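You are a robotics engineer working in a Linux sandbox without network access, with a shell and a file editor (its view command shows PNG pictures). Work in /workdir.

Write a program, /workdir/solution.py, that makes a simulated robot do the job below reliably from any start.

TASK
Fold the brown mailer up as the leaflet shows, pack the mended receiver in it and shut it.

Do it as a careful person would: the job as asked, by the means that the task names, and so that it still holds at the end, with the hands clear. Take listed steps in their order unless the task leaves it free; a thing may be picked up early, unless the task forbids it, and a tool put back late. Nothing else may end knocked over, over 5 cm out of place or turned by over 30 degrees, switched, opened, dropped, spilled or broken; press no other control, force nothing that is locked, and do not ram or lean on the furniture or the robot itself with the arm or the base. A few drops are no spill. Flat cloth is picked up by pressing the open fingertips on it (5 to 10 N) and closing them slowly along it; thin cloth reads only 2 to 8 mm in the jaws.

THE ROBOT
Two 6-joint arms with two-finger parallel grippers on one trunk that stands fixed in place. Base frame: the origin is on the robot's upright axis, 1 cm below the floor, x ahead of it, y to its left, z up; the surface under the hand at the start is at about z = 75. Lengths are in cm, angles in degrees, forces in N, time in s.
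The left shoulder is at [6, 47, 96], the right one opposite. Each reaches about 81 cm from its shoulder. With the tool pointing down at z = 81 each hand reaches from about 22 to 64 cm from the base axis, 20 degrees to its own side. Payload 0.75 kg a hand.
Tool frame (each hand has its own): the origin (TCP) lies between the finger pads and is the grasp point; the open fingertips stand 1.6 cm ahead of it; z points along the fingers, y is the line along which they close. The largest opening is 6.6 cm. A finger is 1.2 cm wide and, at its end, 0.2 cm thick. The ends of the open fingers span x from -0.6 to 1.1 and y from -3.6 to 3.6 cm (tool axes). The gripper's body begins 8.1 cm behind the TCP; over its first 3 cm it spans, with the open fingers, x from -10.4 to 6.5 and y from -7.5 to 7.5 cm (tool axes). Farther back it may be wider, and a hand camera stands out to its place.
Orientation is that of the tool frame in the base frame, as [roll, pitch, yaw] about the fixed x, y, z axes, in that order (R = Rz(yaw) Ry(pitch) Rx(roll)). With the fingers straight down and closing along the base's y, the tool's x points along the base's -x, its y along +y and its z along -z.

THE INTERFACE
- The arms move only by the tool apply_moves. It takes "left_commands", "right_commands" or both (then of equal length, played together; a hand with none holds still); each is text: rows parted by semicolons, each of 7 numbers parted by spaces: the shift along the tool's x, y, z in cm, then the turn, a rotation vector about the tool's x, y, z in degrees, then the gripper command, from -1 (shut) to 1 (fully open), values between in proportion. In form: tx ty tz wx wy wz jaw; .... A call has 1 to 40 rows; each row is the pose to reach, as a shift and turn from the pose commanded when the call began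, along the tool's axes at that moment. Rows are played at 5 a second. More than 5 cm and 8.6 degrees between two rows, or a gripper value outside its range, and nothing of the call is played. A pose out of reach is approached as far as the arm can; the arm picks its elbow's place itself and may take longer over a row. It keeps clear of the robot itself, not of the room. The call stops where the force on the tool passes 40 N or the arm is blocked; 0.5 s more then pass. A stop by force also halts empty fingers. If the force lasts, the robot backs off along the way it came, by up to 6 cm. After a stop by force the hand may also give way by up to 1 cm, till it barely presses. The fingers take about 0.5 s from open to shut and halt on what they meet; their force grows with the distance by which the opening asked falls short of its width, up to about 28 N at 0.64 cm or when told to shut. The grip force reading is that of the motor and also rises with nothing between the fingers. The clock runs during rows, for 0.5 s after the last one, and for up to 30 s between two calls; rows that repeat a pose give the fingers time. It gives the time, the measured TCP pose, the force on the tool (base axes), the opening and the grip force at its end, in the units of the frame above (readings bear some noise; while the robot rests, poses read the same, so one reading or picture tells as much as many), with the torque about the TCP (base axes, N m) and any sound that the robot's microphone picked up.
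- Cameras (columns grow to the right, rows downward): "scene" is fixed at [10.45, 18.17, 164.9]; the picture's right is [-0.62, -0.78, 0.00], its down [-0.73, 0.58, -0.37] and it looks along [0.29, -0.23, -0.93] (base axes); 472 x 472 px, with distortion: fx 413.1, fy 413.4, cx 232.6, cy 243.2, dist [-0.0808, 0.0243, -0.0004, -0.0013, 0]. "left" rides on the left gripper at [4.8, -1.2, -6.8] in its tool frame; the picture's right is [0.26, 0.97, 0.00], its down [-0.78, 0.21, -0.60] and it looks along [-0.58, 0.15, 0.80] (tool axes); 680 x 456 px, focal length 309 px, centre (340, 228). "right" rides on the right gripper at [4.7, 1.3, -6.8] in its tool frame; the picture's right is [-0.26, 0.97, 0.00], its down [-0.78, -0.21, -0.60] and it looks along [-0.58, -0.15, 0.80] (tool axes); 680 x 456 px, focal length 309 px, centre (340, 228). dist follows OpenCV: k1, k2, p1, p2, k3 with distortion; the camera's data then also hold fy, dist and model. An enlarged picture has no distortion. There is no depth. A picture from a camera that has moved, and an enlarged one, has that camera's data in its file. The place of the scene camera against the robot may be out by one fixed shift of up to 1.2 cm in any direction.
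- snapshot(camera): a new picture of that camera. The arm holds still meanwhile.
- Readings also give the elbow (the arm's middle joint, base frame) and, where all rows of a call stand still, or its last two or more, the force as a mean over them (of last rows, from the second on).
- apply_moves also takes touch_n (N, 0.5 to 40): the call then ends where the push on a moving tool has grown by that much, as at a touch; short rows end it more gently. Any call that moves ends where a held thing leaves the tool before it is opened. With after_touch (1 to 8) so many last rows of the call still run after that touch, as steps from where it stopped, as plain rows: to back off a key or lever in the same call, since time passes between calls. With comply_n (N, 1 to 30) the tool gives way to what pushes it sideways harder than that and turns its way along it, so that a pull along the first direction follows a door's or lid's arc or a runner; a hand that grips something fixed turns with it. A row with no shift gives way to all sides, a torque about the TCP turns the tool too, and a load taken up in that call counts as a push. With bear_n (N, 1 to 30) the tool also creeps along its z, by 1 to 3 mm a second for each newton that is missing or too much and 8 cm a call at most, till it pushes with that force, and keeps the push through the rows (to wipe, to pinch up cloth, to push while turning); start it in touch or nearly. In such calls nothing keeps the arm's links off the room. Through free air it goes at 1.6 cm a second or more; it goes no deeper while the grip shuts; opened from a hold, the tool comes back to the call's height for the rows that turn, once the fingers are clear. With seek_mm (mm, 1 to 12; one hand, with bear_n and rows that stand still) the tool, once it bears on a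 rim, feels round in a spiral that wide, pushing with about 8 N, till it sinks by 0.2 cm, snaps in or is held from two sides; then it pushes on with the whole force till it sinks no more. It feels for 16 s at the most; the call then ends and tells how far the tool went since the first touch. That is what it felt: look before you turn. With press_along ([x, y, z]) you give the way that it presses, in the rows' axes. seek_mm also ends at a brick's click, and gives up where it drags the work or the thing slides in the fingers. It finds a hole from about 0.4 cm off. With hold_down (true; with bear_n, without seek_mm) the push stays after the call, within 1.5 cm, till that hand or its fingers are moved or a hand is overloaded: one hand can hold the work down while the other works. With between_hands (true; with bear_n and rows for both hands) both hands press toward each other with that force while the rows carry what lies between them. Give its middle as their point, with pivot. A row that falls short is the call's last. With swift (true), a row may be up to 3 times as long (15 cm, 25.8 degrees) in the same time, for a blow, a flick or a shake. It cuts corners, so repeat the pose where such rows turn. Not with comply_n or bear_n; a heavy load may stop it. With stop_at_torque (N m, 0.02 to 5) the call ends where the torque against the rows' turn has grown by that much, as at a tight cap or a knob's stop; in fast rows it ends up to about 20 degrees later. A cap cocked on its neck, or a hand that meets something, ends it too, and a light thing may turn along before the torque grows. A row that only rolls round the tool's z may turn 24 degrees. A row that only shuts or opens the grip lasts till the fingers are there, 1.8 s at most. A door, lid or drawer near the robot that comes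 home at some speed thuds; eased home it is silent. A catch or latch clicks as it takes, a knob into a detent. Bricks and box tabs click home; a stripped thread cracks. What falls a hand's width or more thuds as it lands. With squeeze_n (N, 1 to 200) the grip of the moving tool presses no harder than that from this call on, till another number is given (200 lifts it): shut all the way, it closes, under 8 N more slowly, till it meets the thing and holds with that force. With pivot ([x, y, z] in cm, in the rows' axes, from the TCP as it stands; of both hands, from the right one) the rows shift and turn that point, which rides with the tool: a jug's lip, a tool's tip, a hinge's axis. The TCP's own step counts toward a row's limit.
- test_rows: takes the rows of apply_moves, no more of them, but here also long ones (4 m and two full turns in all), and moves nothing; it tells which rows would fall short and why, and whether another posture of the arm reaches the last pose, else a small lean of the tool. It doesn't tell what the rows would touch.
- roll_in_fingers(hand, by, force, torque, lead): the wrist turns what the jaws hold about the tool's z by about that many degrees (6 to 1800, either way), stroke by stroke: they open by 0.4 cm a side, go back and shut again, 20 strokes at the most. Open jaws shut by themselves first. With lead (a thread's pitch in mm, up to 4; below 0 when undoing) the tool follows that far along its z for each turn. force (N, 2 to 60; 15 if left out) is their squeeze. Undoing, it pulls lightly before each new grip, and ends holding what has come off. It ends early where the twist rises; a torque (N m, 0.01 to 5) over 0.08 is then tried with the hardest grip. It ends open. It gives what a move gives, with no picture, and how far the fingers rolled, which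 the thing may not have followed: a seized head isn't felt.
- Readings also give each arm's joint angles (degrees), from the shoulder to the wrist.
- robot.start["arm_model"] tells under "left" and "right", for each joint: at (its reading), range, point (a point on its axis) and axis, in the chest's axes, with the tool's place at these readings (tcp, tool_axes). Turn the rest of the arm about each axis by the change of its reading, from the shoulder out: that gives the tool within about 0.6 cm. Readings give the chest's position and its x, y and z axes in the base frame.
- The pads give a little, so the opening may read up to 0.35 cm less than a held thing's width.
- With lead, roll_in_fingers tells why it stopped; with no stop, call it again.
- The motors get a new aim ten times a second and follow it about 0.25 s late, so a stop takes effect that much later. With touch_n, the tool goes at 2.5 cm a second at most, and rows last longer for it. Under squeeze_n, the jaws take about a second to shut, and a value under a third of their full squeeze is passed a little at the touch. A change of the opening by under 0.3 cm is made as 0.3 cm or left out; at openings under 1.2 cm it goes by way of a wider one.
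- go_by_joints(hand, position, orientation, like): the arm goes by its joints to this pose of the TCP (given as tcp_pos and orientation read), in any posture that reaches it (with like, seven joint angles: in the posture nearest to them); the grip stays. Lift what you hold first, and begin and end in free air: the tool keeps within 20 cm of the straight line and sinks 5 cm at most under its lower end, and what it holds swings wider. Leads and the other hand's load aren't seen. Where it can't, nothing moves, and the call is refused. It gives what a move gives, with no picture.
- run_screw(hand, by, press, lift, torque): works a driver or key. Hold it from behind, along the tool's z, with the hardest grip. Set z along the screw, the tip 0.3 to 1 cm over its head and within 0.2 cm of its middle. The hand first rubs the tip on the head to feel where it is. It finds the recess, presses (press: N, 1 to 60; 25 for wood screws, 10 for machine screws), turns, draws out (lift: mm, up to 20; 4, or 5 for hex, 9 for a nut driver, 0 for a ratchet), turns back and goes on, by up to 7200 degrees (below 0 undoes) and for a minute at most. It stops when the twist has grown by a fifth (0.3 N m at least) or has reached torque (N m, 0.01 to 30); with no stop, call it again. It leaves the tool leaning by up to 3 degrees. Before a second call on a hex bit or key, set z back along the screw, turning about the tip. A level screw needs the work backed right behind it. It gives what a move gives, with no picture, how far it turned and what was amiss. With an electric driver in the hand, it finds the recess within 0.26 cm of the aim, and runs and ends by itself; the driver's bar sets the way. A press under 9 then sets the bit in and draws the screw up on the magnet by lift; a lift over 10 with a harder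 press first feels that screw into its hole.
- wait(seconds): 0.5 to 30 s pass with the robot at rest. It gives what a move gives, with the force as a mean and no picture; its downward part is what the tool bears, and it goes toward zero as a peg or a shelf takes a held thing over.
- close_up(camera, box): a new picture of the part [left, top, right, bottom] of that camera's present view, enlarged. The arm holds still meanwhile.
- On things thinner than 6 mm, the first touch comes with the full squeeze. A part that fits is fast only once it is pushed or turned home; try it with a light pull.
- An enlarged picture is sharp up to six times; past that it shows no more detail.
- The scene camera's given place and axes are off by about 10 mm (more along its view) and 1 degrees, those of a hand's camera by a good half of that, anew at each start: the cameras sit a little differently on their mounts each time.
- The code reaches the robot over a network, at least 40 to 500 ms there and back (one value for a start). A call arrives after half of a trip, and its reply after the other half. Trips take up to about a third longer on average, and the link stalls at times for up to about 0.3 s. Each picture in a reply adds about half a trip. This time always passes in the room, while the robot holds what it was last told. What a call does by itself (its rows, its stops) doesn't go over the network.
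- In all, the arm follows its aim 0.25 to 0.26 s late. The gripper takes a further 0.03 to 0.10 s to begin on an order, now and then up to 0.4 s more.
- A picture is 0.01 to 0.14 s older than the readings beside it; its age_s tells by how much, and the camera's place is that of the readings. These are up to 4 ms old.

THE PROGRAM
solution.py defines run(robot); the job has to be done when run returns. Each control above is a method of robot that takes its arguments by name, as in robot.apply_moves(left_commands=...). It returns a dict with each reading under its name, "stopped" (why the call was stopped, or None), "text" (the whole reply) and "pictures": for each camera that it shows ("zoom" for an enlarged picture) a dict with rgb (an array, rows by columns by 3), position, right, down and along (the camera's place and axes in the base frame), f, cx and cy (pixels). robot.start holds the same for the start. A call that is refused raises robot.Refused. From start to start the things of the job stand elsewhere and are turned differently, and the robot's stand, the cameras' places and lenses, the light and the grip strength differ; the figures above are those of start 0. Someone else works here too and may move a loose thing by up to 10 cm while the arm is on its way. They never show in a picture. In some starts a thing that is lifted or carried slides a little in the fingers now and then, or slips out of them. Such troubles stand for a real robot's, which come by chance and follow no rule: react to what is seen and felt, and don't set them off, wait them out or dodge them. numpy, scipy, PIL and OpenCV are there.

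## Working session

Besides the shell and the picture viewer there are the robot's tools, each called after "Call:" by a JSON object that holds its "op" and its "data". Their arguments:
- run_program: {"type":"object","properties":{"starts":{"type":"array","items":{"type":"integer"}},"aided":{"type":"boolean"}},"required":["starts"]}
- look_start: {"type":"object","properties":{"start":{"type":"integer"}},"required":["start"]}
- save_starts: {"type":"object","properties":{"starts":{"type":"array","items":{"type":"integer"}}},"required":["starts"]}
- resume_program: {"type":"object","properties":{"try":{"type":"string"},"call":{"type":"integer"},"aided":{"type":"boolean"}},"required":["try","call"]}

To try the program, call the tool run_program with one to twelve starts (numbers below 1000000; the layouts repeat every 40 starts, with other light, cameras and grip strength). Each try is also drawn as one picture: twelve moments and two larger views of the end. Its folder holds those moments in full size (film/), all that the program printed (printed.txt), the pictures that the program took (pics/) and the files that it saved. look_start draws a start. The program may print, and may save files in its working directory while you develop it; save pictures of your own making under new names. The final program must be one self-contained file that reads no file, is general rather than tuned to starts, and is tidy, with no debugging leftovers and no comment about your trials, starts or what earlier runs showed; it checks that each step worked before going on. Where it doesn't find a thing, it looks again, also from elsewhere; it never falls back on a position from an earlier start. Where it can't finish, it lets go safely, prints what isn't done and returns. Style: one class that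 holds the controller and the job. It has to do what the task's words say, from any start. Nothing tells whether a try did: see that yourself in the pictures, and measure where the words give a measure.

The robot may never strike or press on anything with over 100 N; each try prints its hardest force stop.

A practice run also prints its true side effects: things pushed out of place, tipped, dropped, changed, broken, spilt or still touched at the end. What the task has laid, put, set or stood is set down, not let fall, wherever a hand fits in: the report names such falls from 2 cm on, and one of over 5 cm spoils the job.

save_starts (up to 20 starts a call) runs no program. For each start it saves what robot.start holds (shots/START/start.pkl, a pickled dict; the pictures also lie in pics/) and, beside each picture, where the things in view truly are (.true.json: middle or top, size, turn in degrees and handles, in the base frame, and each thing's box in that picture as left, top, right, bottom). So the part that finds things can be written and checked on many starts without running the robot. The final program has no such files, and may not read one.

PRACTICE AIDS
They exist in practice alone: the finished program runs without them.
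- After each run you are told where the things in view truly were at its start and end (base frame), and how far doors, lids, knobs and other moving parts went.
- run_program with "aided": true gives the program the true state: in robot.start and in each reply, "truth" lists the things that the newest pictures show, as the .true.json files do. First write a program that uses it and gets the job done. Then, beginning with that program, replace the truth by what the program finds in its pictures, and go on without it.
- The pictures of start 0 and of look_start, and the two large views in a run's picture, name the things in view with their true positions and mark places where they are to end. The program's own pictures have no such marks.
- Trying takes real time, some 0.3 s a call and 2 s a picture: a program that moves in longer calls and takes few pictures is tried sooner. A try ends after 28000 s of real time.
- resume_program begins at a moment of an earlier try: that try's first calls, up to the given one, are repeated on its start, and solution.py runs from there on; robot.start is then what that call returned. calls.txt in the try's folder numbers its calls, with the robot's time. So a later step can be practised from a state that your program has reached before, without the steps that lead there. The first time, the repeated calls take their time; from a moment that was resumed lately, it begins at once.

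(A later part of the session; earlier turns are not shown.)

```bash
cd /workdir && ls && wc -l dev/*.py && cat dev/lib.py && cat dev/world.py
```

```text
dev
pics
runs
shots
show
solution.py
start0
tmp
   25 dev/ana.py
   70 dev/box.py
   29 dev/draw.py
   80 dev/job.py
   29 dev/kin.py
   92 dev/lib.py
  130 dev/prim.py
   80 dev/vis.py
  119 dev/world.py
  654 total
import numpy as np, json, pickle, cv2, time
from scipy.spatial.transform import Rotation as Rot, Slerp
H=('left','right')
def unit(v): v=np.asarray(v,float); return v/np.linalg.norm(v)
def rz(a): return Rot.from_euler('z',a,degrees=True).as_matrix()
def rv(axis,a): return Rot.from_rotvec(unit(axis)*np.radians(a)).as_matrix()
DOWN=np.diag([-1.,1,-1])
def frame(z,y):
    z=unit(z); y=np.asarray(y,float); y=unit(y-z*(y@z)); return np.column_stack([np.cross(y,z),y,z])
def project(pic,P):
    d=np.atleast_2d(P)-pic['position']
    z=d@pic['along']; x=d@pic['right']/z; y=d@pic['down']/z
    if 'dist' in pic:
        k1,k2,p1,p2,k3=pic['dist']; r=x*x+y*y; s=1+k1*r+k2*r*r+k3*r**3
        x,y=x*s+2*p1*x*y+p2*(r+2*x*x), y*s+p1*(r+2*y*y)+2*p2*x*y
    return np.column_stack([pic['f']*x+pic['cx'],pic.get('fy',pic['f'])*y+pic['cy']])
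SHORT={'front wall':'FW','back wall':'BW','left front ear':'lfe','right front ear':'rfe','left back ear':'lbe','right back ear':'rbe','left outer wall':'LO','left wall top':'LT','left inner wall':'LI','right outer wall':'RO','right wall top':'RT','right inner wall':'RI','lid':'LID','left lid wing':'lw','right lid wing':'rw','tuck flap':'tk'}
class Rig:
    def __init__(s,robot):
        s.robot=robot; s.r=robot.start; s.logf=open('log.txt','w'); s.n=0; s.rec=[]
        s.cmd={h:s.meas(h) for h in H}; s.jaw={h:float(np.clip(s.r[h+'_finger_gap']/3.3-1,-1,1)) for h in H}
        s.T={}; s.note(s.r); s.scene=s.r.get('pictures',{}).get('scene')
    def log(s,*a): print(*a,file=s.logf,flush=True)
    def note(s,r):
        s.seen=set()
        for t in r.get('truth') or []: s.T[t['name']]=t; s.seen.add(t['name'])
    def call(s,name,**k):
        r=getattr(s.robot,name)(**k); s.n+=1; s.note(r)
        if 'left_tcp_pos' in r: s.r=r
        return r
    def meas(s,h): return np.array(s.r[h+'_tcp_pos']),Rot.from_euler('xyz',s.r[h+'_orientation'],degrees=True).as_matrix()
    def force(s,h): return np.array(s.r.get(h+'_mean force',s.r[h+'_contact_force']))
    def angles(s):
        m=s.T.get('brown mailer',{})
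        return ' '.join(f"{v}={s.T['brown mailer '+k]['now']:.0f}" for k,v in SHORT.items() if 'brown mailer '+k in s.seen and abs(s.T['brown mailer '+k]['now'])>=1.5)+f" | {m.get('centre')} {m.get('yaw')} t{m.get('tilt')}"+('' if 'brown mailer' in s.seen else '(old)')
    def play(s,rows,**k):
        """rows: {hand:[(p,R,jaw)]} equal length"""
        n=len(next(iter(rows.values())))
        for i in range(0,n,40):
            a={}
            for h,L in rows.items():
                p0,R0=s.cmd[h]
                a[h+'_commands']=';'.join(' '.join(f'{v:.4f}' for v in [*(R0.T@(p-p0)),*Rot.from_matrix(R0.T@R).as_rotvec(degrees=True),j]) for p,R,j in L[i:i+40])
            r=s.call('apply_moves',**a,**k)
            extra=[l for l in r['text'].split('\n') if not l.startswith(('clock','left_','right_','chest','left joints','right joints','stops so far','stopped in'))]
            if extra or r['stopped']: s.log('  !!',s.n,(r['stopped'] or '')[:100],extra)
            for h,L in rows.items():
                p,R,j=L[i:i+40][-1]; s.jaw[h]=j
                s.cmd[h]=s.meas(h) if r['stopped'] else (np.array(p,float),R)
            s.rec.append(dict(n=s.n,cmd=dict(s.cmd),jaw=dict(s.jaw),r={k:v for k,v in r.items() if k!='pictures'}))
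            if r['stopped']: s.save(); raise RuntimeError('stopped')
            if any('out of reach' in l for l in extra): s.save(); raise RuntimeError('short')
        return r
    def path(s,step=2.0,turn=7.0,hold=0,**k):
        ways={h:k.pop(h) for h in H if h in k}
        ways={h:[w] if isinstance(w,tuple) else w for h,w in ways.items()}
        rows={h:[] for h in ways}; cur={h:(*s.cmd[h],s.jaw[h]) for h in ways}
        for i in range(max(len(w) for w in ways.values())):
            tg={}; n=1
            for h,w in ways.items():
                t=list(w[min(i,len(w)-1)])+[None]*2
                tg[h]=tuple(cur[h][j] if t[j] is None else np.asarray(t[j],float) for j in range(3))
                n=max(n,int(np.ceil(np.linalg.norm(tg[h][0]-cur[h][0])/step-1e-6)),int(np.ceil(np.degrees(Rot.from_matrix(cur[h][1].T@tg[h][1]).magnitude())/turn-1e-6)))
            for h in ways:
                w=Rot.from_matrix(cur[h][1].T@tg[h][1]).as_rotvec()
                for j in range(1,n+1):
                    f=j/n; rows[h].append((cur[h][0]*(1-f)+tg[h][0]*f,cur[h][1]@Rot.from_rotvec(w*f).as_matrix(),float(np.clip(cur[h][2]*(1-f)+tg[h][2]*f,-1,1))))
            cur=tg
        for h in rows: rows[h]+=[rows[h][-1]]*hold
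        return s.play(rows,**k)
    def sync(s,h,p,R):
        r=s.call('go_by_joints',hand=h,position=[float(v) for v in p],orientation=[float(v) for v in Rot.from_matrix(R).as_euler('xyz',degrees=True)]); s.cmd[h]=(np.array(p,float),R); return r
    def snap(s,cam):
        r=s.call('snapshot',camera=cam); p=r['pictures'][cam]
        if cam=='scene': s.scene=p
        s.rec.append(dict(n=s.n,cam=cam,cmd=dict(s.cmd),jaw=dict(s.jaw),r={k:v for k,v in s.r.items() if k!='pictures'},truth=r.get('truth')))
        return p
    def zoom(s,P,half):
        if s.scene is None: s.snap('scene')
        c=project(s.scene,P)[0]; w=half*s.scene['f']/((np.array(P)-s.scene['position'])@s.scene['along']); w=min(w,235)
        c=np.clip(c,w,471-w)
        r=s.call('close_up',camera='scene',box=[int(c[0]-w),int(c[1]-w),int(c[0]+w),int(c[1]+w)])
        s.rec.append(dict(n=s.n,cam='zoom',cmd=dict(s.cmd),jaw=dict(s.jaw),r={k:v for k,v in s.r.items() if k!='pictures'},truth=r.get('truth')))
        return r['pictures']['zoom']
    def truth_frame(s):
        m=s.T['brown mailer']; c=np.array(m['centre']); y=m['yaw']
        a=s.T.get('brown mailer left outer wall'); b=s.T.get('brown mailer right outer wall')
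        if a and b:
            d=np.array(b['pivot'])-a['pivot']; y2=np.degrees(np.arctan2(d[1],d[0]))
            if abs(y2-y)<1: y=(y+y2)/2
        return c-[0,0,0.15],rz(y)
    def save(s): pickle.dump(s.rec,open('rec.pkl','wb'))
from lib import *
from kin import *
from vis import *
import box
np.set_printoptions(precision=2,suppress=True,linewidth=200)
CAM=lambda m:np.column_stack([m['right'],m['down'],m['along']])
def calibrate(h,shots,o,M,log=print):
    mx=fit_mount(h,[p['rgb'] for p,_ in shots])[0]; mc=moved(nominal_cam(h),mx); D=[]
    for p,r in shots:
        t=np.array(r[h+'_tcp_pos']); R=Rot.from_euler('xyz',r[h+'_orientation'],degrees=True).as_matrix(); q=q6(r,h)
        p=dict(p,position=t+R@mc['position'],**{k:R@mc[k] for k in('right','down','along')})
        f=fit_cam(p,o,M,t)
        if f is None or f[1]<100 or f[2]>.4: continue
        m=moved(p,f[0],t); D.append((q,t,R,m['position'],CAM(m),jac(h,q),grav(h,q)))
    def f(x):
        out=[]
        for q,t,R,mp,mR,J,g in D:
            t2,R2=apply(x,t,R,J,g)
            out+=[*(t2+R2@mc['position']-mp)/.06,*Rot.from_matrix(R2@CAM(mc)@mR.T).as_rotvec(degrees=True)/.15]
        return np.r_[out,x/np.r_[[1.]*6,[.15]*3,[.5]*3,[.3]*6]]
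    x=least_squares(f,np.zeros(18)).x
    log(h,len(D),x,(f(x)[:-18].reshape(-1,6)*np.r_[[.06]*3,[.15]*3]).std(0))
    return x,mc
def apply(x,t,R,J,g):
    d=J@np.radians(x[:6]+x[12:18]*g); Rt=Rot.from_rotvec(d[3:]).as_matrix()@R
    return t+d[:3]+Rt@x[6:9],Rt@Rot.from_rotvec(x[9:12],degrees=True).as_matrix()
def lean(h,out,fwd,spin=0):
    """tool axes in the mailer frame: body leans to own side by out, toward the lid by fwd; spin 0: jaws along v, camera on own side"""
    s=-SIDE[h]; z=-unit([s*np.tan(np.radians(out)),np.tan(np.radians(fwd)),1])
    return frame(z,rz(s*spin)@[0,-s,0])

TIP=np.array([.28,0,1.6])
SAG=np.array([0,.16,.12,.7,.7,0]); W0=np.array([.15,.3,.25,.17,.2,.17]); W1=np.array([0,.08,.09,0,0,0])
COMP=np.degrees(1/np.array([43,265,227,78,37,10.4]))
def W(p=None,R=None,j=None,f=0,F=None,n=None): return dict(p=p,R=R,j=j,f=f,F=F,n=n)
class World(Rig):
    """poses are fingertip poses in the mailer frame"""
    def setup(s,cal,o=None,M=None):
        s.cal=cal; s.o,s.M=s.truth_frame() if o is None else (o,M); s.des={}; s.F={h:np.zeros(3) for h in H}; s.sg={}; s.qd={}
        for h in H:
            s.sync(h,[38,30*SIDE[h],95],rz(-90)@lean(h,20,0)); s.des[h]=s.now(h); s.sg[h]=np.zeros(6); s.qd[h]=q6(s.r,h)
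    def true(s,h,t,R):
        q=ik(h,t,R)
        if q is None: raise RuntimeError(f'{h} cannot reach {t}')
        return apply(s.cal[h][0],t,R,jac(h,q),grav(h,q))
    def read(s,h,t,R):
        a,A=t,R
        for _ in range(2): b,B=s.true(h,a,A); a=a+t-b; A=R@B.T@A
        return a,A
    def now(s,h):
        t,R=s.true(h,*s.meas(h)); return s.M.T@(t+R@TIP-s.o),s.M.T@R
    def tip(s,h,f=0):
        p,R=s.now(h); return p+R[:,1]*f*s.r[h+'_finger_gap']/2
    def go(s,step=1.5,turn=6.,hold=1,**k):
        """waypoint: dict(p,R,j,f,F,n)"""
        ways={h:k.pop(h) for h in H if h in k}
        ways={h:[w] if isinstance(w,dict) else w for h,w in ways.items()}
        if len(ways)==1:
            (h,w),=ways.items(); o=H[h=='left']
            if s.F[o][2]<-5 and getattr(s,'brace',1): ways[o]=[W(F=None if t['F'] is None else np.r_[-.8*(t['F']*np.ones(3))[:2],s.F[o][2]]) for t in w]
        rows={h:[] for h in ways}; cur={h:(*s.des[h],s.jaw[h],s.F[h]) for h in ways}
        for i in range(max(len(w) for w in ways.values())):
            tg={}; n=1
            for h,w in ways.items():
                t=w[min(i,len(w)-1)]
                p,R,j,F=(cur[h][j] if t.get(c) is None else np.asarray(t[c],float) for j,c in enumerate('pRjF'))
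                if t.get('f'): p=p-R[:,1]*t['f']*(j+1)*1.65
                tg[h]=(p,R,j,F*np.ones(3))
                n=max(n,t.get('n') or 1,int(np.ceil(np.linalg.norm(p-cur[h][0])/step-1e-6)),int(np.ceil(np.degrees(Rot.from_matrix(cur[h][1].T@R).magnitude())/turn-1e-6)),int(np.ceil(np.linalg.norm(F-cur[h][3])/3)),int(np.ceil(abs(j-cur[h][2])/.5)))
            far=max(np.linalg.norm(tg[h][0]-cur[h][0]) for h in ways)/n
            for h in ways:
                w=Rot.from_matrix(cur[h][1].T@tg[h][1]).as_rotvec()
                for j in [*range(1,n),*([n-.45,n-.2,n-.07] if far>.9 and i==max(len(w) for w in ways.values())-1 else []),n]:
                    f=j/n; m=lambda i:cur[h][i]*(1-f)+tg[h][i]*f
                    rows[h].append((m(0),cur[h][1]@Rot.from_rotvec(w*f).as_matrix(),float(np.clip(m(2),-1,1)),m(3)))
            cur=tg
        out={}; N=len(next(iter(rows.values())))
        c=min(box.clearance({h:(*rows[h][i][:2],(rows[h][i][2]+1)*3.3) if h in rows else (*s.des[h],(s.jaw[h]+1)*3.3) for h in H}) for i in range(N-1,-1,-4))
        if c[0]<.6: s.log('  clearance',s.n+1,round(c[0],1),c[1])
        for h in rows:
            out[h]=[]; warned=False
            for p,R,j,F in rows[h]+[rows[h][-1]]*hold:
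                Rw=s.M@R; q=ik(h,*s.read(h,s.o+s.M@p-Rw@TIP,Rw)); g=grav(h,q); Fw=s.M@F/100
                if (q[4]<8 or abs(q[5])>170) and not warned: s.log('  wrist',h,p,q); warned=True
                tq=COMP*(jac(h,q).T@np.r_[Fw,np.cross(Rw@TIP,Fw)])
                s.sg[h]=np.clip(s.sg[h]+(q+tq-s.qd[h])/.05,-1,1); s.qd[h]=q+tq
                out[h].append((*fk(h,q-SAG*g+s.sg[h]*(W0+W1*abs(g))+tq),j))
            s.des[h]=cur[h][:2]; s.F[h]=cur[h][3]
        return s.play(out,**k)
    def reframe(s,o,M):
        for h in H: s.des[h]=(M.T@(s.o+s.M@s.des[h][0]-o),M.T@s.M@s.des[h][1]); s.F[h]=M.T@s.M@s.F[h]
        s.o,s.M=o,M
    def relocate(s):
        P={'front wall':(0,-5.15),'back wall':(0,5.15),'left outer wall':(-8.32,0),'right outer wall':(8.32,0)}
        a=[(0,0)]; b=[s.T['brown mailer']['centre'][:2]]
        for k,p in P.items():
            if 'brown mailer '+k in s.seen: a.append(p); b.append(s.T['brown mailer '+k]['pivot'][:2])
        a=np.array(a,float)@[1,1j]; b=np.array(b)@[1,1j]; z=((b-b.mean())*(a-a.mean()).conj()).sum()+30*np.exp(1j*np.radians(s.T['brown mailer']['yaw'])); z/=abs(z); c=b.mean()-z*a.mean()
        s.reframe(np.array([c.real,c.imag,s.o[2]]),rz(np.degrees(np.angle(z))))
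    def load_est(s,h):
        """force the tip exerts, from the joints' deflection"""
        q=ik(h,*s.meas(h)); g=grav(h,q); e=ik(h,*s.cmd[h])+SAG*g-q; J=jac(h,q); w=W0+W1*abs(g)
        A=COMP[:,None]*(J[:3].T+np.cross(J[3:].T,s.meas(h)[1]@TIP))/100
        return s.M.T@np.linalg.lstsq(A/w[:,None],e/w-s.sg[h],rcond=None)[0]
    def look(s,tag,p=(0,0,2),half=16,f=(0,0),cam=None):
        if cam: s.snap(cam)
        else: s.zoom(s.o+s.M@np.array(p,float),half)
        s.log(s.n,tag,*[f"{h[0].upper()}{s.tip(h,f[i]).round(1)} e{(s.now(h)[0]-s.des[h][0]).round(1)} F{s.load_est(h).round(1)}".replace('  ',' ').replace('[ ','[') for i,h in enumerate(H)],s.angles())
        s.rec[-1]['view']=dict(tag=tag,hands={h:(*s.now(h),s.r[h+'_finger_gap']) for h in H},T=dict(s.T),o=s.o,M=s.M)
        s.keep(); s.save()
    def keep(s):
        pickle.dump({k:getattr(s,k) for k in('cmd','jaw','cal','o','M','n','T','des','sg','qd','r','F')},open(f'state{s.n}.pkl','wb'))
    def load(s,f):
        for k,v in pickle.load(open(f,'rb')).items(): setattr(s,k,v)
LAST=[]
def resume(robot,f):
    d=pickle.load(open('/workdir/runs/'+f+'.pkl','rb'))
    if 'left_tcp_pos' not in robot.start: robot.start={**d['r'],**robot.start}
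    g=World(robot); LAST[:]=[g]; g.load('/workdir/runs/'+f+'.pkl'); return g
```

```bash
cd /workdir && cat dev/prim.py && cat dev/job.py && cat solution.py && cat show
```

```text
from world import *
Z=np.array([0,0,1.]); U=np.array([1.,0,0]); V=np.array([0,1.,0])
A=lambda *a:np.array(a,float)
def radial(d,a): return np.cos(np.radians(a))*d+np.sin(np.radians(a))*Z
def ang(g,k): return g.T['brown mailer '+{b:a for a,b in SHORT.items()}[k]]['now']
def begin(robot):
    g=World(robot); g.setup(pickle.load(open('/workdir/dev/cal21.pkl','rb')),np.array([37.2,6.4,74.12]),rz(-94.8)); return g
def hold(g,h,u,v,R,F=14,j=1):
    g.go(**{h:[W(A(u,v,7),R,j,F=0),W(A(u,v,1))]},step=3); g.go(**{h:[W(A(u,v,.4)),W(F=-F*Z)]},step=.3)
def free(g,h,z=8):
    p=g.des[h][0]; g.go(**{h:[W(F=0),W(A(p[0],p[1],z))]},step=2)
def test(g,**k):
    a={}
    for h,(p,R,j) in k.items():
        Rw=g.M@R; t,Q=g.read(h,g.o+g.M@p-Rw@TIP,Rw); p0,R0=g.cmd[h]
        a[h+'_commands']=' '.join(f'{v:.4f}' for v in [*(R0.T@(t-p0)),*Rot.from_matrix(R0.T@Q).as_rotvec(degrees=True),j])
    return g.call('test_rows',**a)['text']
S={'left':-1,'right':1}
OTHER={'left':'right','right':'left'}
def drag(g,x,y,yaw,u=12,v=0):
    P={h:A(S[h]*u,v,.3) for h in H}
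    g.go(**{h:[W(P[h]+7*Z,lean(h,25,0),-1,F=0),W(P[h]+.8*Z)] for h in H},step=3)
    g.go(**{h:[W(P[h]),W(F=-8*Z)] for h in H},step=.3)
    P={h:A(*g.now(h)[0][:2],.3) for h in H}
    g.reframe(A(x,y,g.o[2]),rz(yaw)); e={h:P[h]-g.des[h][0] for h in H}
    g.go(**{h:W(P[h],lean(h,25,0),F=-8*Z+2.5*unit(e[h])) for h in H},step=.8)
    for i in range(3):
        e={h:(P[h]-g.now(h)[0])*[1,1,0] for h in H}; g.log('drag',e)
        if max(np.linalg.norm(x) for x in e.values())<.5: break
        g.go(**{h:W(g.des[h][0]+e[h]) for h in H},step=.3)
    g.go(**{h:[W(A(*g.now(h)[0][:2],.3),F=-5*Z),W(F=0),W(g.now(h)[0]+1.5*Z,n=2),W(P[h]+7*Z)] for h in H})
def edge_lift(g,h,c,d,L,R,J,f,top,push=7.5,down=13,rep=None,turn=None):
    """c: hinge point in line with the push, d: outward, L: distance of the edge"""
    o=OTHER[h]
    g.go(**{h:[W(c+(L+.5)*d+6*Z,R,J,f,0),W(c+(L+.5)*d+1*Z,R,J,f)]},step=3)
    g.go(**{h:[W(c+(L+.4)*d,R,J,f),W(F=-3*Z)]},step=.3); rep and rep('planted')
    g.go(**{h:[W(c+L*d,R,J,f,-2*d-3*Z),W(F=-push*d-2*Z)],o:[W(F=-down*Z+2*d),W(F=-down*Z+push*d)]},step=.2); rep and rep('pushed')
    for a in [5,*range(10,top+1,10)]:
        r=radial(d,a); Q=R if turn is None else rv(np.cross(d,Z),turn(a))@R
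        g.go(**{h:W(c+L*r,Q,J,f,-push*r),o:W(F=-down*Z+(push-1.5)*d*np.cos(np.radians(a)))},step=.25,hold=0); rep and rep(a)
def pinch_lift(g,h,c,d,L,R,top,down=15,N=6,span=6.05,drop=.16):
    """c: hinge point (z 0.15), d: outward, L: distance of the edge, R: upright tool"""
    ax=np.cross(d,Z); P=c+(L-span)*d+.15*Z
    def at(a,F,gap=None,dz=0,less=0):
        e=c+L*radial(d,a)-drop*radial(d,a+90)-P; t=np.degrees(np.arctan2(e[2],e@d)); gap=gap or np.linalg.norm(e)
        return W(P+unit(e)*gap/2+dz*Z,rv(ax,t)@R,(gap-less)/3.3-1,F=-F*Z)
    g.go(**{h:[at(0,0,6.6,5),at(0,0,6.6,1)]},step=3)
    for i in range(4):
        g.go(**{h:[at(0,0,6.6),at(0,down,6.6)]},step=.3)
        g.go(**{h:at(0,down,less=.8)},hold=4,squeeze_n=N); gap=g.r[h+'_finger_gap']; grip=g.r[h+'_grip_force']
        g.go(**{h:[at(a,down,less=span-gap+.6) for a in range(10,top+1,10)]},turn=4.5,hold=0)
        ok=g.r[h+'_grip_force']>1.5; g.log(' pinch',gap,grip,g.r[h+'_finger_gap'],g.r[h+'_grip_force'],g.angles())
        g.go(**{h:[at(top,3,6.6),at(top,0,6.6,1.5),at(0,0,6.6,4)]},squeeze_n=200); g.log('  free',g.angles())
        if ok: return True
        g.snap(h); g.relocate(); g.go(**{h:at(0,0,6.6,1)})

def wedge_wall(g,h,sv,rep):
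    s=S[h]; o=OTHER[h]; d=sv*V; c=A(0,5.15*sv,.15); R=lean(h,55,0)
    def at(a,u,r=4.2,R=R,off=.45): return W(c+s*u*U+r*radial(d,a)-off*radial(d,a+90),R,-1)
    hold(g,o,-2*s,-1*sv,lean(o,50,0),10,-1)
    g.go(**{h:[W(A(s*15,9.2*sv,7),R,-1),W(A(s*13.6,9.0*sv,1.5))]},step=3)
    g.go(**{h:[W(A(s*13.2,9.0*sv,.55))]},step=.4); rep('low')
    g.go(**{h:[W(A(s*10,9.1*sv,.6))]},step=.4); rep('in')
    g.go(**{h:[W(A(s*7.7,9.2*sv,.7))]},step=.4); rep('under'); g.look('under')
    for a,u in ((30,7.5),(45,7.2),(60,7),(75,6.7),(90,6.5),(105,6.3),(120,6.3),(135,6.3)):
        g.go(**{h:at(a,u)},step=.5,hold=0); rep(a)
    g.look('135')
    g.go(**{o:[W(F=0),W(g.des[o][0]+A(-2*s,0,1)),W(A(-16*s,0,3))]},step=2); rep('unheld')
    for a in (150,160,170):
        g.go(**{h:at(a,6.3,R=lean(h,45,0))},step=.5,hold=0); rep(a)
    g.look('170')
    g.go(**{h:[at(a,6.3) for a in (150,130,110,90,70)]},step=.8); rep('rel')
    g.go(**{h:[at(60,16),W(A(s*18,7*sv,9))]},step=2); g.look('done'); g.relocate()

def low(R): return -np.sign(R[2,1])
def dig(g,h,c,d,L,R,top,push=5,rep=None):
    """lift a flat flap by its edge with the lower finger"""
    f=low(R); z0=(.21*abs(R[2,1])-.15)*Z
    g.go(**{h:[W(c+(L+.6)*d+4*Z,R,1,f,0),W(c+(L+.4)*d+Z,R,1,f)]},step=3)
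    g.go(**{h:[W(c+(L+.3)*d+z0,R,1,f),W(F=-2*Z),W(c+L*d+z0,R,1,f,-push*d-1.5*Z)]},step=.3)
    g.go(**{h:[W(c+L*radial(d,a)+z0,R,1,f,-push*radial(d,a)) for a in np.linspace(0,top,6)[1:]]},step=.2); rep and rep('dug')
    g.go(**{h:[W(F=0),W(c+(L+.7)*radial(d,top),R,1,f)]},step=.5); rep and rep('let go')
def raise_wall(g,h,sv,rep,top=95):
    s=S[h]; d=sv*V; c=A(0,5.15*sv,.15); R=lean(h,61,0,-90*sv); f=low(R)
    dig(g,h,A(7.99*s,7.0*sv,.15),s*U,4.69,lean(h,10,0,-90*sv),27,4,rep=rep)
    g.go(**{h:[W(A(13.4*s,7.9*sv,1.2),R,1,f)]}); g.go(**{h:[W(A(13.2*s,7.9*sv,.33),R,1,f)]},step=.3); rep('low')
    g.go(**{h:[W(A(11.5*s,8.1*sv,.35),R,1,f)]},step=.4); rep('in')
    g.go(**{h:[W(A(9.5*s,8.8*sv,.5),R,1,f),W(A(7.6*s,9.2*sv,.55),rz(12*s*sv)@R,1,f)]},step=.4); rep('in')
    def at(a,u=7.3,k=0,r=4.1,off=.3): return W(c+s*u*U+r*radial(d,a)-off*radial(d,a+90),rz(12*s*sv)@lean(h,61-7*a/90,0,-sv*max(0,90-a)),1,f,k*(.8+.025*a)*radial(d,a+90))
    for a,u in ((15,7.5),(25,7.4),(40,7.4),(55,7.4),(70,7.3),(85,7.3),(top,7.3)):
        g.go(**{h:at(a,u,1)},step=.5); rep(a)
        if ang(g,'BW' if sv>0 else 'FW')<a-20: raise RuntimeError('lost')
    g.look('up')
    g.go(**{h:[at(80),at(65),at(50),at(50,14.5)]},step=1); rep('out')
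    g.go(**{h:W(A(s*18,7*sv,9))},step=2)
def overfold(g,h,sv,rep,top=168):
    s=S[h]; o=OTHER[h]; d=sv*V; c=A(0,5.15*sv,.15)
    def at(a,u=6.3,k=0,r=4.2,off=.45): return W(c+s*u*U+r*radial(d,a)-off*radial(d,a+90),rz(s*sv*np.interp(a,[90,130],[20,0]))@lean(h,np.interp(a,[120,165],[52,40]),0),-1,0,k*(.4+.028*a)*radial(d,a+90))
    g.go(**{h:[W(A(s*17,10*sv,7),at(30)['R'],-1),at(25,14)]},step=2)
    g.go(**{h:[at(25,9),at(35,7.5),at(50,6.6)]},step=.6); rep('behind')
    for a in (65,80,95,110,125,135): g.go(**{h:at(a,k=min(1,(a-45)/50))},step=.5,hold=0); rep(a)
    g.look('135')
    g.go(**{o:[W(F=0),W(g.des[o][0]+A(-2*s,0,1)),W(A(-17*s,g.des[o][0][1],2))]},step=2); rep('unheld')
    for a in (150,160,top): g.go(**{h:at(a,k=1)},step=.5,hold=0); rep(a)
    g.look('top')
    g.go(**{h:[at(a) for a in (150,130,110,90,70)]},step=.8); rep('rel')
    g.go(**{h:[at(60,16),W(A(s*18,7*sv,9))]},step=2); g.look('done'); g.relocate()
def guarded(f):
    def run(robot):
        try: f(robot)
        except Exception as e:
            import traceback; print('ABORT',repr(e),[f'{t.name}:{t.lineno}' for t in traceback.extract_tb(e.__traceback__)])
        for g in LAST: g.save()
    return run
def check(h,w,angs,o=A(35.5,1,74.1),M=rz(-90),lim=.8):
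    R=w['R']; j=w['j']; p=w['p']-R[:,1]*w['f']*(j+1)*1.65; q=ik(h,o+M@p-M@R@TIP,M@R)
    return f"{h[0]} q{None if q is None else q.round(0)} "+box.card_clear(h,p,R,(j+1)*3.3,angs,lim)
def wall_grip(h,sv,a,j,psi=40,back=0,F=0):
    s=S[h]; d=sv*V; R=rv(np.cross(d,Z),a-90)@lean(h,90-psi,0)
    return W(A(6.6*s,5.15*sv,.15)+4.0*radial(d,a)-back*R[:,2],R,j,0,F)
def wall_press(h,sv,a,k=0,off=.45,u=4,r=4.2):
    s=S[h]; d=sv*V; R=rv(np.cross(d,Z),np.interp(a,[90,165],[-35,20]))@lean(h,25,0)
    return W(A(u*s,5.15*sv,.15)+r*radial(d,a)-off*radial(d,a+90),R,-1,0,-k*Z)
def mix(a,keys,Rs): return Slerp(keys,Rot.from_matrix(Rs))(np.clip(a,keys[0],keys[-1])).as_matrix()
def wall_push(h,sv,a,k=0,off=.2,u=6.7,r=4.1,back=0,ar=None):
    s=S[h]; d=sv*V; ar=a if ar is None else ar
    flat=lambda a:rv(np.cross(d,Z),a-90)@lean(h,55,0)
    R=mix(ar,[30,90,125,168],[flat(32),flat(80),rz(50*s*sv)@lean(h,42,0),rz(65*s*sv)@lean(h,20,0)])
    M=k*.28*(.44*a+6)/r
    return W(A(u*s,5.15*sv,.15)+r*radial(d,a)-off*radial(d,a+90)-back*R[:,2],R,1,-s*sv,M*(radial(d,a+90)-np.interp(a,[120,160],[.7,.3])*radial(d,a)))
from prim import *
def moment(k,a): return k*np.interp(a,[0,10,30,55,140],[0,55,70,45,50])
def wall_pose(h,sv,a):
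    s=S[h]
    if sv<0: return rz(-s*np.interp(a,[0,60],[12,22]))@lean(h,np.interp(a,[0,40,140],[61,58,45]),0,-90)
    flat=lambda a:rv(U,a-90)@lean(h,55,0)
    return mix(a,[0,35,90,135],[rz(12*s)@lean(h,61,0,-90),flat(42),flat(80),rz(45*s)@lean(h,42,0)])
def wall_way(h,sv,a,u=6.7,k=0,back=0,rad=0,r=4.1,off=None):
    s=S[h]; d=sv*V; R=wall_pose(h,sv,a); M=k*moment(.28,a)/r
    off=.2+(.45*np.sin(np.radians(a)) if sv<0 else 0)
    return W(A(u*s,5.15*sv,.15)+r*radial(d,a)-off*radial(d,a+90)-back*R[:,2],R,1,-s,M*(radial(d,a+90)-rad*radial(d,a)))
def crack_wall(g,h,sv,rep):
    s=S[h]; R=lean(h,61,0,-90); f=-s
    c=A(7.99*s,7.2*sv,.15); Q=start_flap(g,h,c,s*U,4.69,lean(h,0,0,-90),6,rep,top=38)
    g.go(**{h:[edge_way(c,s*U,4.69,15,.7,Q,1),edge_way(c,s*U,4.69,15,.7,Q,1,0,0,.8)]}); rep('dug')
    g.go(**{h:[W(A(13.4*s,7.9*sv,1.2),R,1,f)]}); g.go(**{h:[W(A(13.2*s,7.9*sv,.5),R,1,f),W(A(11.5*s,8.1*sv,.5),R,1,f),W(A(9.5*s,8.8*sv,.5),R,1,f),W(A(7.8*s,9.2*sv,.6),wall_pose(h,sv,0),1,f)]},step=.4); rep('in')
    for a in (15,35,55,72):
        w=wall_way(h,sv,a,8.0,1); w['F']=w['F']-s*5*U; g.go(**{h:w},step=.4); rep(a)
    g.go(**{h:[wall_way(h,sv,a,u) for a,u in ((55,8.2),(35,8.5),(20,8.8))]+[wall_way(h,sv,20,8.8,back=7)]},step=.8); rep('down')
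def lift_wall(g,h,sv,angles,rep):
    for a in angles:
        g.go(**{h:wall_way(h,sv,a,np.interp(a,[8,30],[7.2,6.9]),k=min(1,a/60),rad=np.interp(a,[50,90],[0,.9]))},step=.5,hold=0); rep(a)
def press_wall(g,h,sv,rep,wait):
    g.go(**{h:W(F=g.F[h]-10*Z-3*sv*V)}); g.call('wait',seconds=wait); rep('pressed')
    g.go(**{h:[wall_way(h,sv,a,k=max(0,a-80)/55) for a in (135,120,105,90,68)]},step=.8); rep('rel')
    g.go(**{h:wall_way(h,sv,68,back=11)})
def set_wall(g,h,sv,rep):
    g.go(**{h:[wall_way(h,sv,24,back=9),wall_way(h,sv,24,back=4)]},step=2); g.go(**{h:wall_way(h,sv,24)},step=.8); rep('in')
    for a in (40,55,70,85,100,115,130,140):
        g.go(**{h:wall_way(h,sv,a,k=min(1,(a-35)/45),rad=.9)},step=.5,hold=0); rep(a)
def reporter(g,h,lim=2.2):
    def rep(t):
        e=g.now(h)[0]-g.des[h][0]; g.log(t,e.round(1),g.angles())
        if np.linalg.norm(e)>lim: g.look('off'); raise RuntimeError('off')
    return rep
def flap_way(c,d,a,r,off,R,f,j=1,push=0,tang=0):
    return W(c+r*radial(d,a)-off*radial(d,a+90),R,j,f,-push*radial(d,a)+tang*radial(d,a+90))
def plant(g,h,c,d,L,R,push,rep,j=1):
    """set the outer finger's inner face against the edge of a flat flap"""
    f=np.sign(R[:,1]@d); z0=(.21*abs(R[2,1])+.49*abs(R[2,0])-.15)*Z
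    g.go(**{h:[W(c+(L+.6)*d+4*Z,R,j,f,0),W(c+(L+.4)*d+Z,R,j,f)]},step=3)
    g.go(**{h:[W(c+(L+.3)*d+z0,R,j,f),W(F=-2*Z),W(c+L*d+z0,R,j,f,-push*d-1.5*Z)]},step=.3); rep('planted')
    return f,z0
def edge_way(c,d,L,a,depth,R,j,push=0,tang=0,out=0):
    """the flap's edge lies on the outer finger's inner face, depth above its tip; once they are parallel the tip bears on the flap"""
    f=np.sign(R[:,1]@d); e=radial(d,a); n=radial(d,a+90); z=R[:,2] if R[:,2]@n<0 and a<130 else -e
    return W(c+(L+out)*e-.15*n+depth*z,R,j,f,-push*e+tang*n)
def start_flap(g,h,c,d,L,R0,M,rep,j=1,depth=.7,top=45):
    """R0: upright tool with the jaws along d"""
    tilt=lambda t:rv(np.cross(d,Z),t)@R0; push=max(5,1.7*M/L)
    plant(g,h,c,d,L,tilt(-10),push,rep,j)
    g.go(**{h:[edge_way(c,d,L,a,0,tilt(t),j,push,M/L*min(1,a/10)) for a,t in ((10,-10),(20,-7),(29,-3))]},step=.2,turn=3); rep('first')
    R=tilt(-18); f=np.sign(R[:,1]@d)
    g.go(**{h:[edge_way(c,d,L,16,0,tilt(-8),j,1),edge_way(c,d,L,10,0,tilt(-14),j,0,0,.6),W(c+(L+.4)*d,R,j,f),W(c+(L-.3)*d,R,j,f,-3*d)]},step=.5); rep('under')
    g.go(**{h:[edge_way(c,d,L,a,depth,R,j,3,k*M/L) for a,k in ((14,1),(30,1),(top,.7))]},step=.25); rep('second')
    return R
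def front_wall(g,h,rep):
    s=S[h]; c=A(2.2*s,-5.15,.15); d=-V; j=.4
    R=start_flap(g,h,c,d,5.3,lean(h,0,0),20,rep,j)
    for a in (65,90,115,135,150):
        R=lean(h,np.interp(a,[75,120],[0,25]),-15); g.go(**{h:edge_way(c,d,5.3,a,np.interp(a,[60,100],[.7,1.1]),R,j,2,2.3)},step=.4,hold=0); rep(a)
    g.go(**{h:W(F=g.F[h]-10*Z)}); g.call('wait',seconds=10); rep('pressed'); g.look('pressed')
    g.go(**{h:[edge_way(c,d,5.3,a,1.1,R,j,0,max(0,a-80)/20) for a in (135,120,105,90,70)]},step=.8); rep('rel')
    g.go(**{h:W(g.des[h][0]+5*Z)})
def shift(g,h,x,y,yaw):
    """drag with the holding hand"""
    p,R=g.now(h); p[2]=g.des[h][0][2]; R=g.des[h][1]; g.go(**{h:W(F=-9*Z)})
    g.reframe(A(x,y,g.o[2]),rz(yaw)); e=p-g.des[h][0]
    g.go(**{h:W(p,R,F=-9*Z+2.5*unit(e))},step=.8)
    g.go(**{h:W(A(*g.now(h)[0][:2],p[2]),F=-5*Z)}); free(g,h,3)
def crack_wing(g,h,rep):
    s=S[h]; c=A(7.21*s,16.2,.15); Q=start_flap(g,h,c,s*U,4.36,lean(h,0,0,-90),12,rep,top=42)
    g.go(**{h:[edge_way(c,s*U,4.36,17,.7,Q,1),edge_way(c,s*U,4.36,17,.7,Q,1,0,0,.8)]}); rep('dug')
def wing_way(h,a,u=9,k=0,back=0,r=10.3,z=.35):
    s=S[h]; R=rv(U,.85*a)@lean(h,60,0,-90)
    return W(A(u*s,5.15,.15)+r*radial(V,a)+z*radial(V,a+90)-back*R[:,2],R,1,-s,k*moment(.28,a)/r*radial(V,a+90))
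def lift_by_wing(g,h,rep,top=75):
    g.go(**{h:wing_way(h,0,12.5,z=1)}); g.go(**{h:[wing_way(h,0,12),wing_way(h,0,10.2),wing_way(h,2)]},step=.4); rep('in')
    for a in (15,35,55,top): g.go(**{h:wing_way(h,a,k=1)},step=.8); rep(a)
    g.go(**{h:[wing_way(h,a) for a in (55,35,22)]+[wing_way(h,22,17)]},step=1.5); rep('out')
import sys; sys.path.insert(0,'/workdir/dev')
from job import *
@guarded
def run(robot):
    g=resume(robot,'020_start21/state10'); h='left'; o='right'; rep=reporter(g,h)
    g.go(left=W(A(-20,0,14))); g.look('start'); g.relocate()
    hold(g,o,4,15.5,rz(-15)@lean('right',35,0),15,1); g.look('held'); g.relocate()
    crack_wing(g,h,rep); free(g,o,3)
    hold(g,o,1,-1,rz(-20)@lean('right',30,0),15,1)
    lift_by_wing(g,h,rep); g.go(left=W(A(-19,0,10)))
    shift(g,o,40,1,-90); g.look('A'); g.relocate()
    hold(g,o,3,2.9,lean('right',42,0),16,-.25)
    front_wall(g,h,rep)
    g.go(left=W(A(-19,0,10))); free(g,o); hold(g,o,15,0,lean('right',35,0),15); g.look('FW'); g.relocate()
    set_wall(g,h,1,rep); press_wall(g,h,1,rep,10); g.look('BW B'); g.relocate()
#!/bin/bash
# show [cols] [width] [run] : log + montage of the latest run
R=${3:-$(ls -d runs/* | sort -V | tail -1)}; echo $R; sed "s/  */ /g; s/\[ /[/g" $R/log.txt | cut -c1-300; tail -5 $R/printed.txt
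python3 tmp/mont.py tmp/a.png ${1:-5} ${2:-320} $(ls $R/pics/*.png | grep -v '/000_')
```

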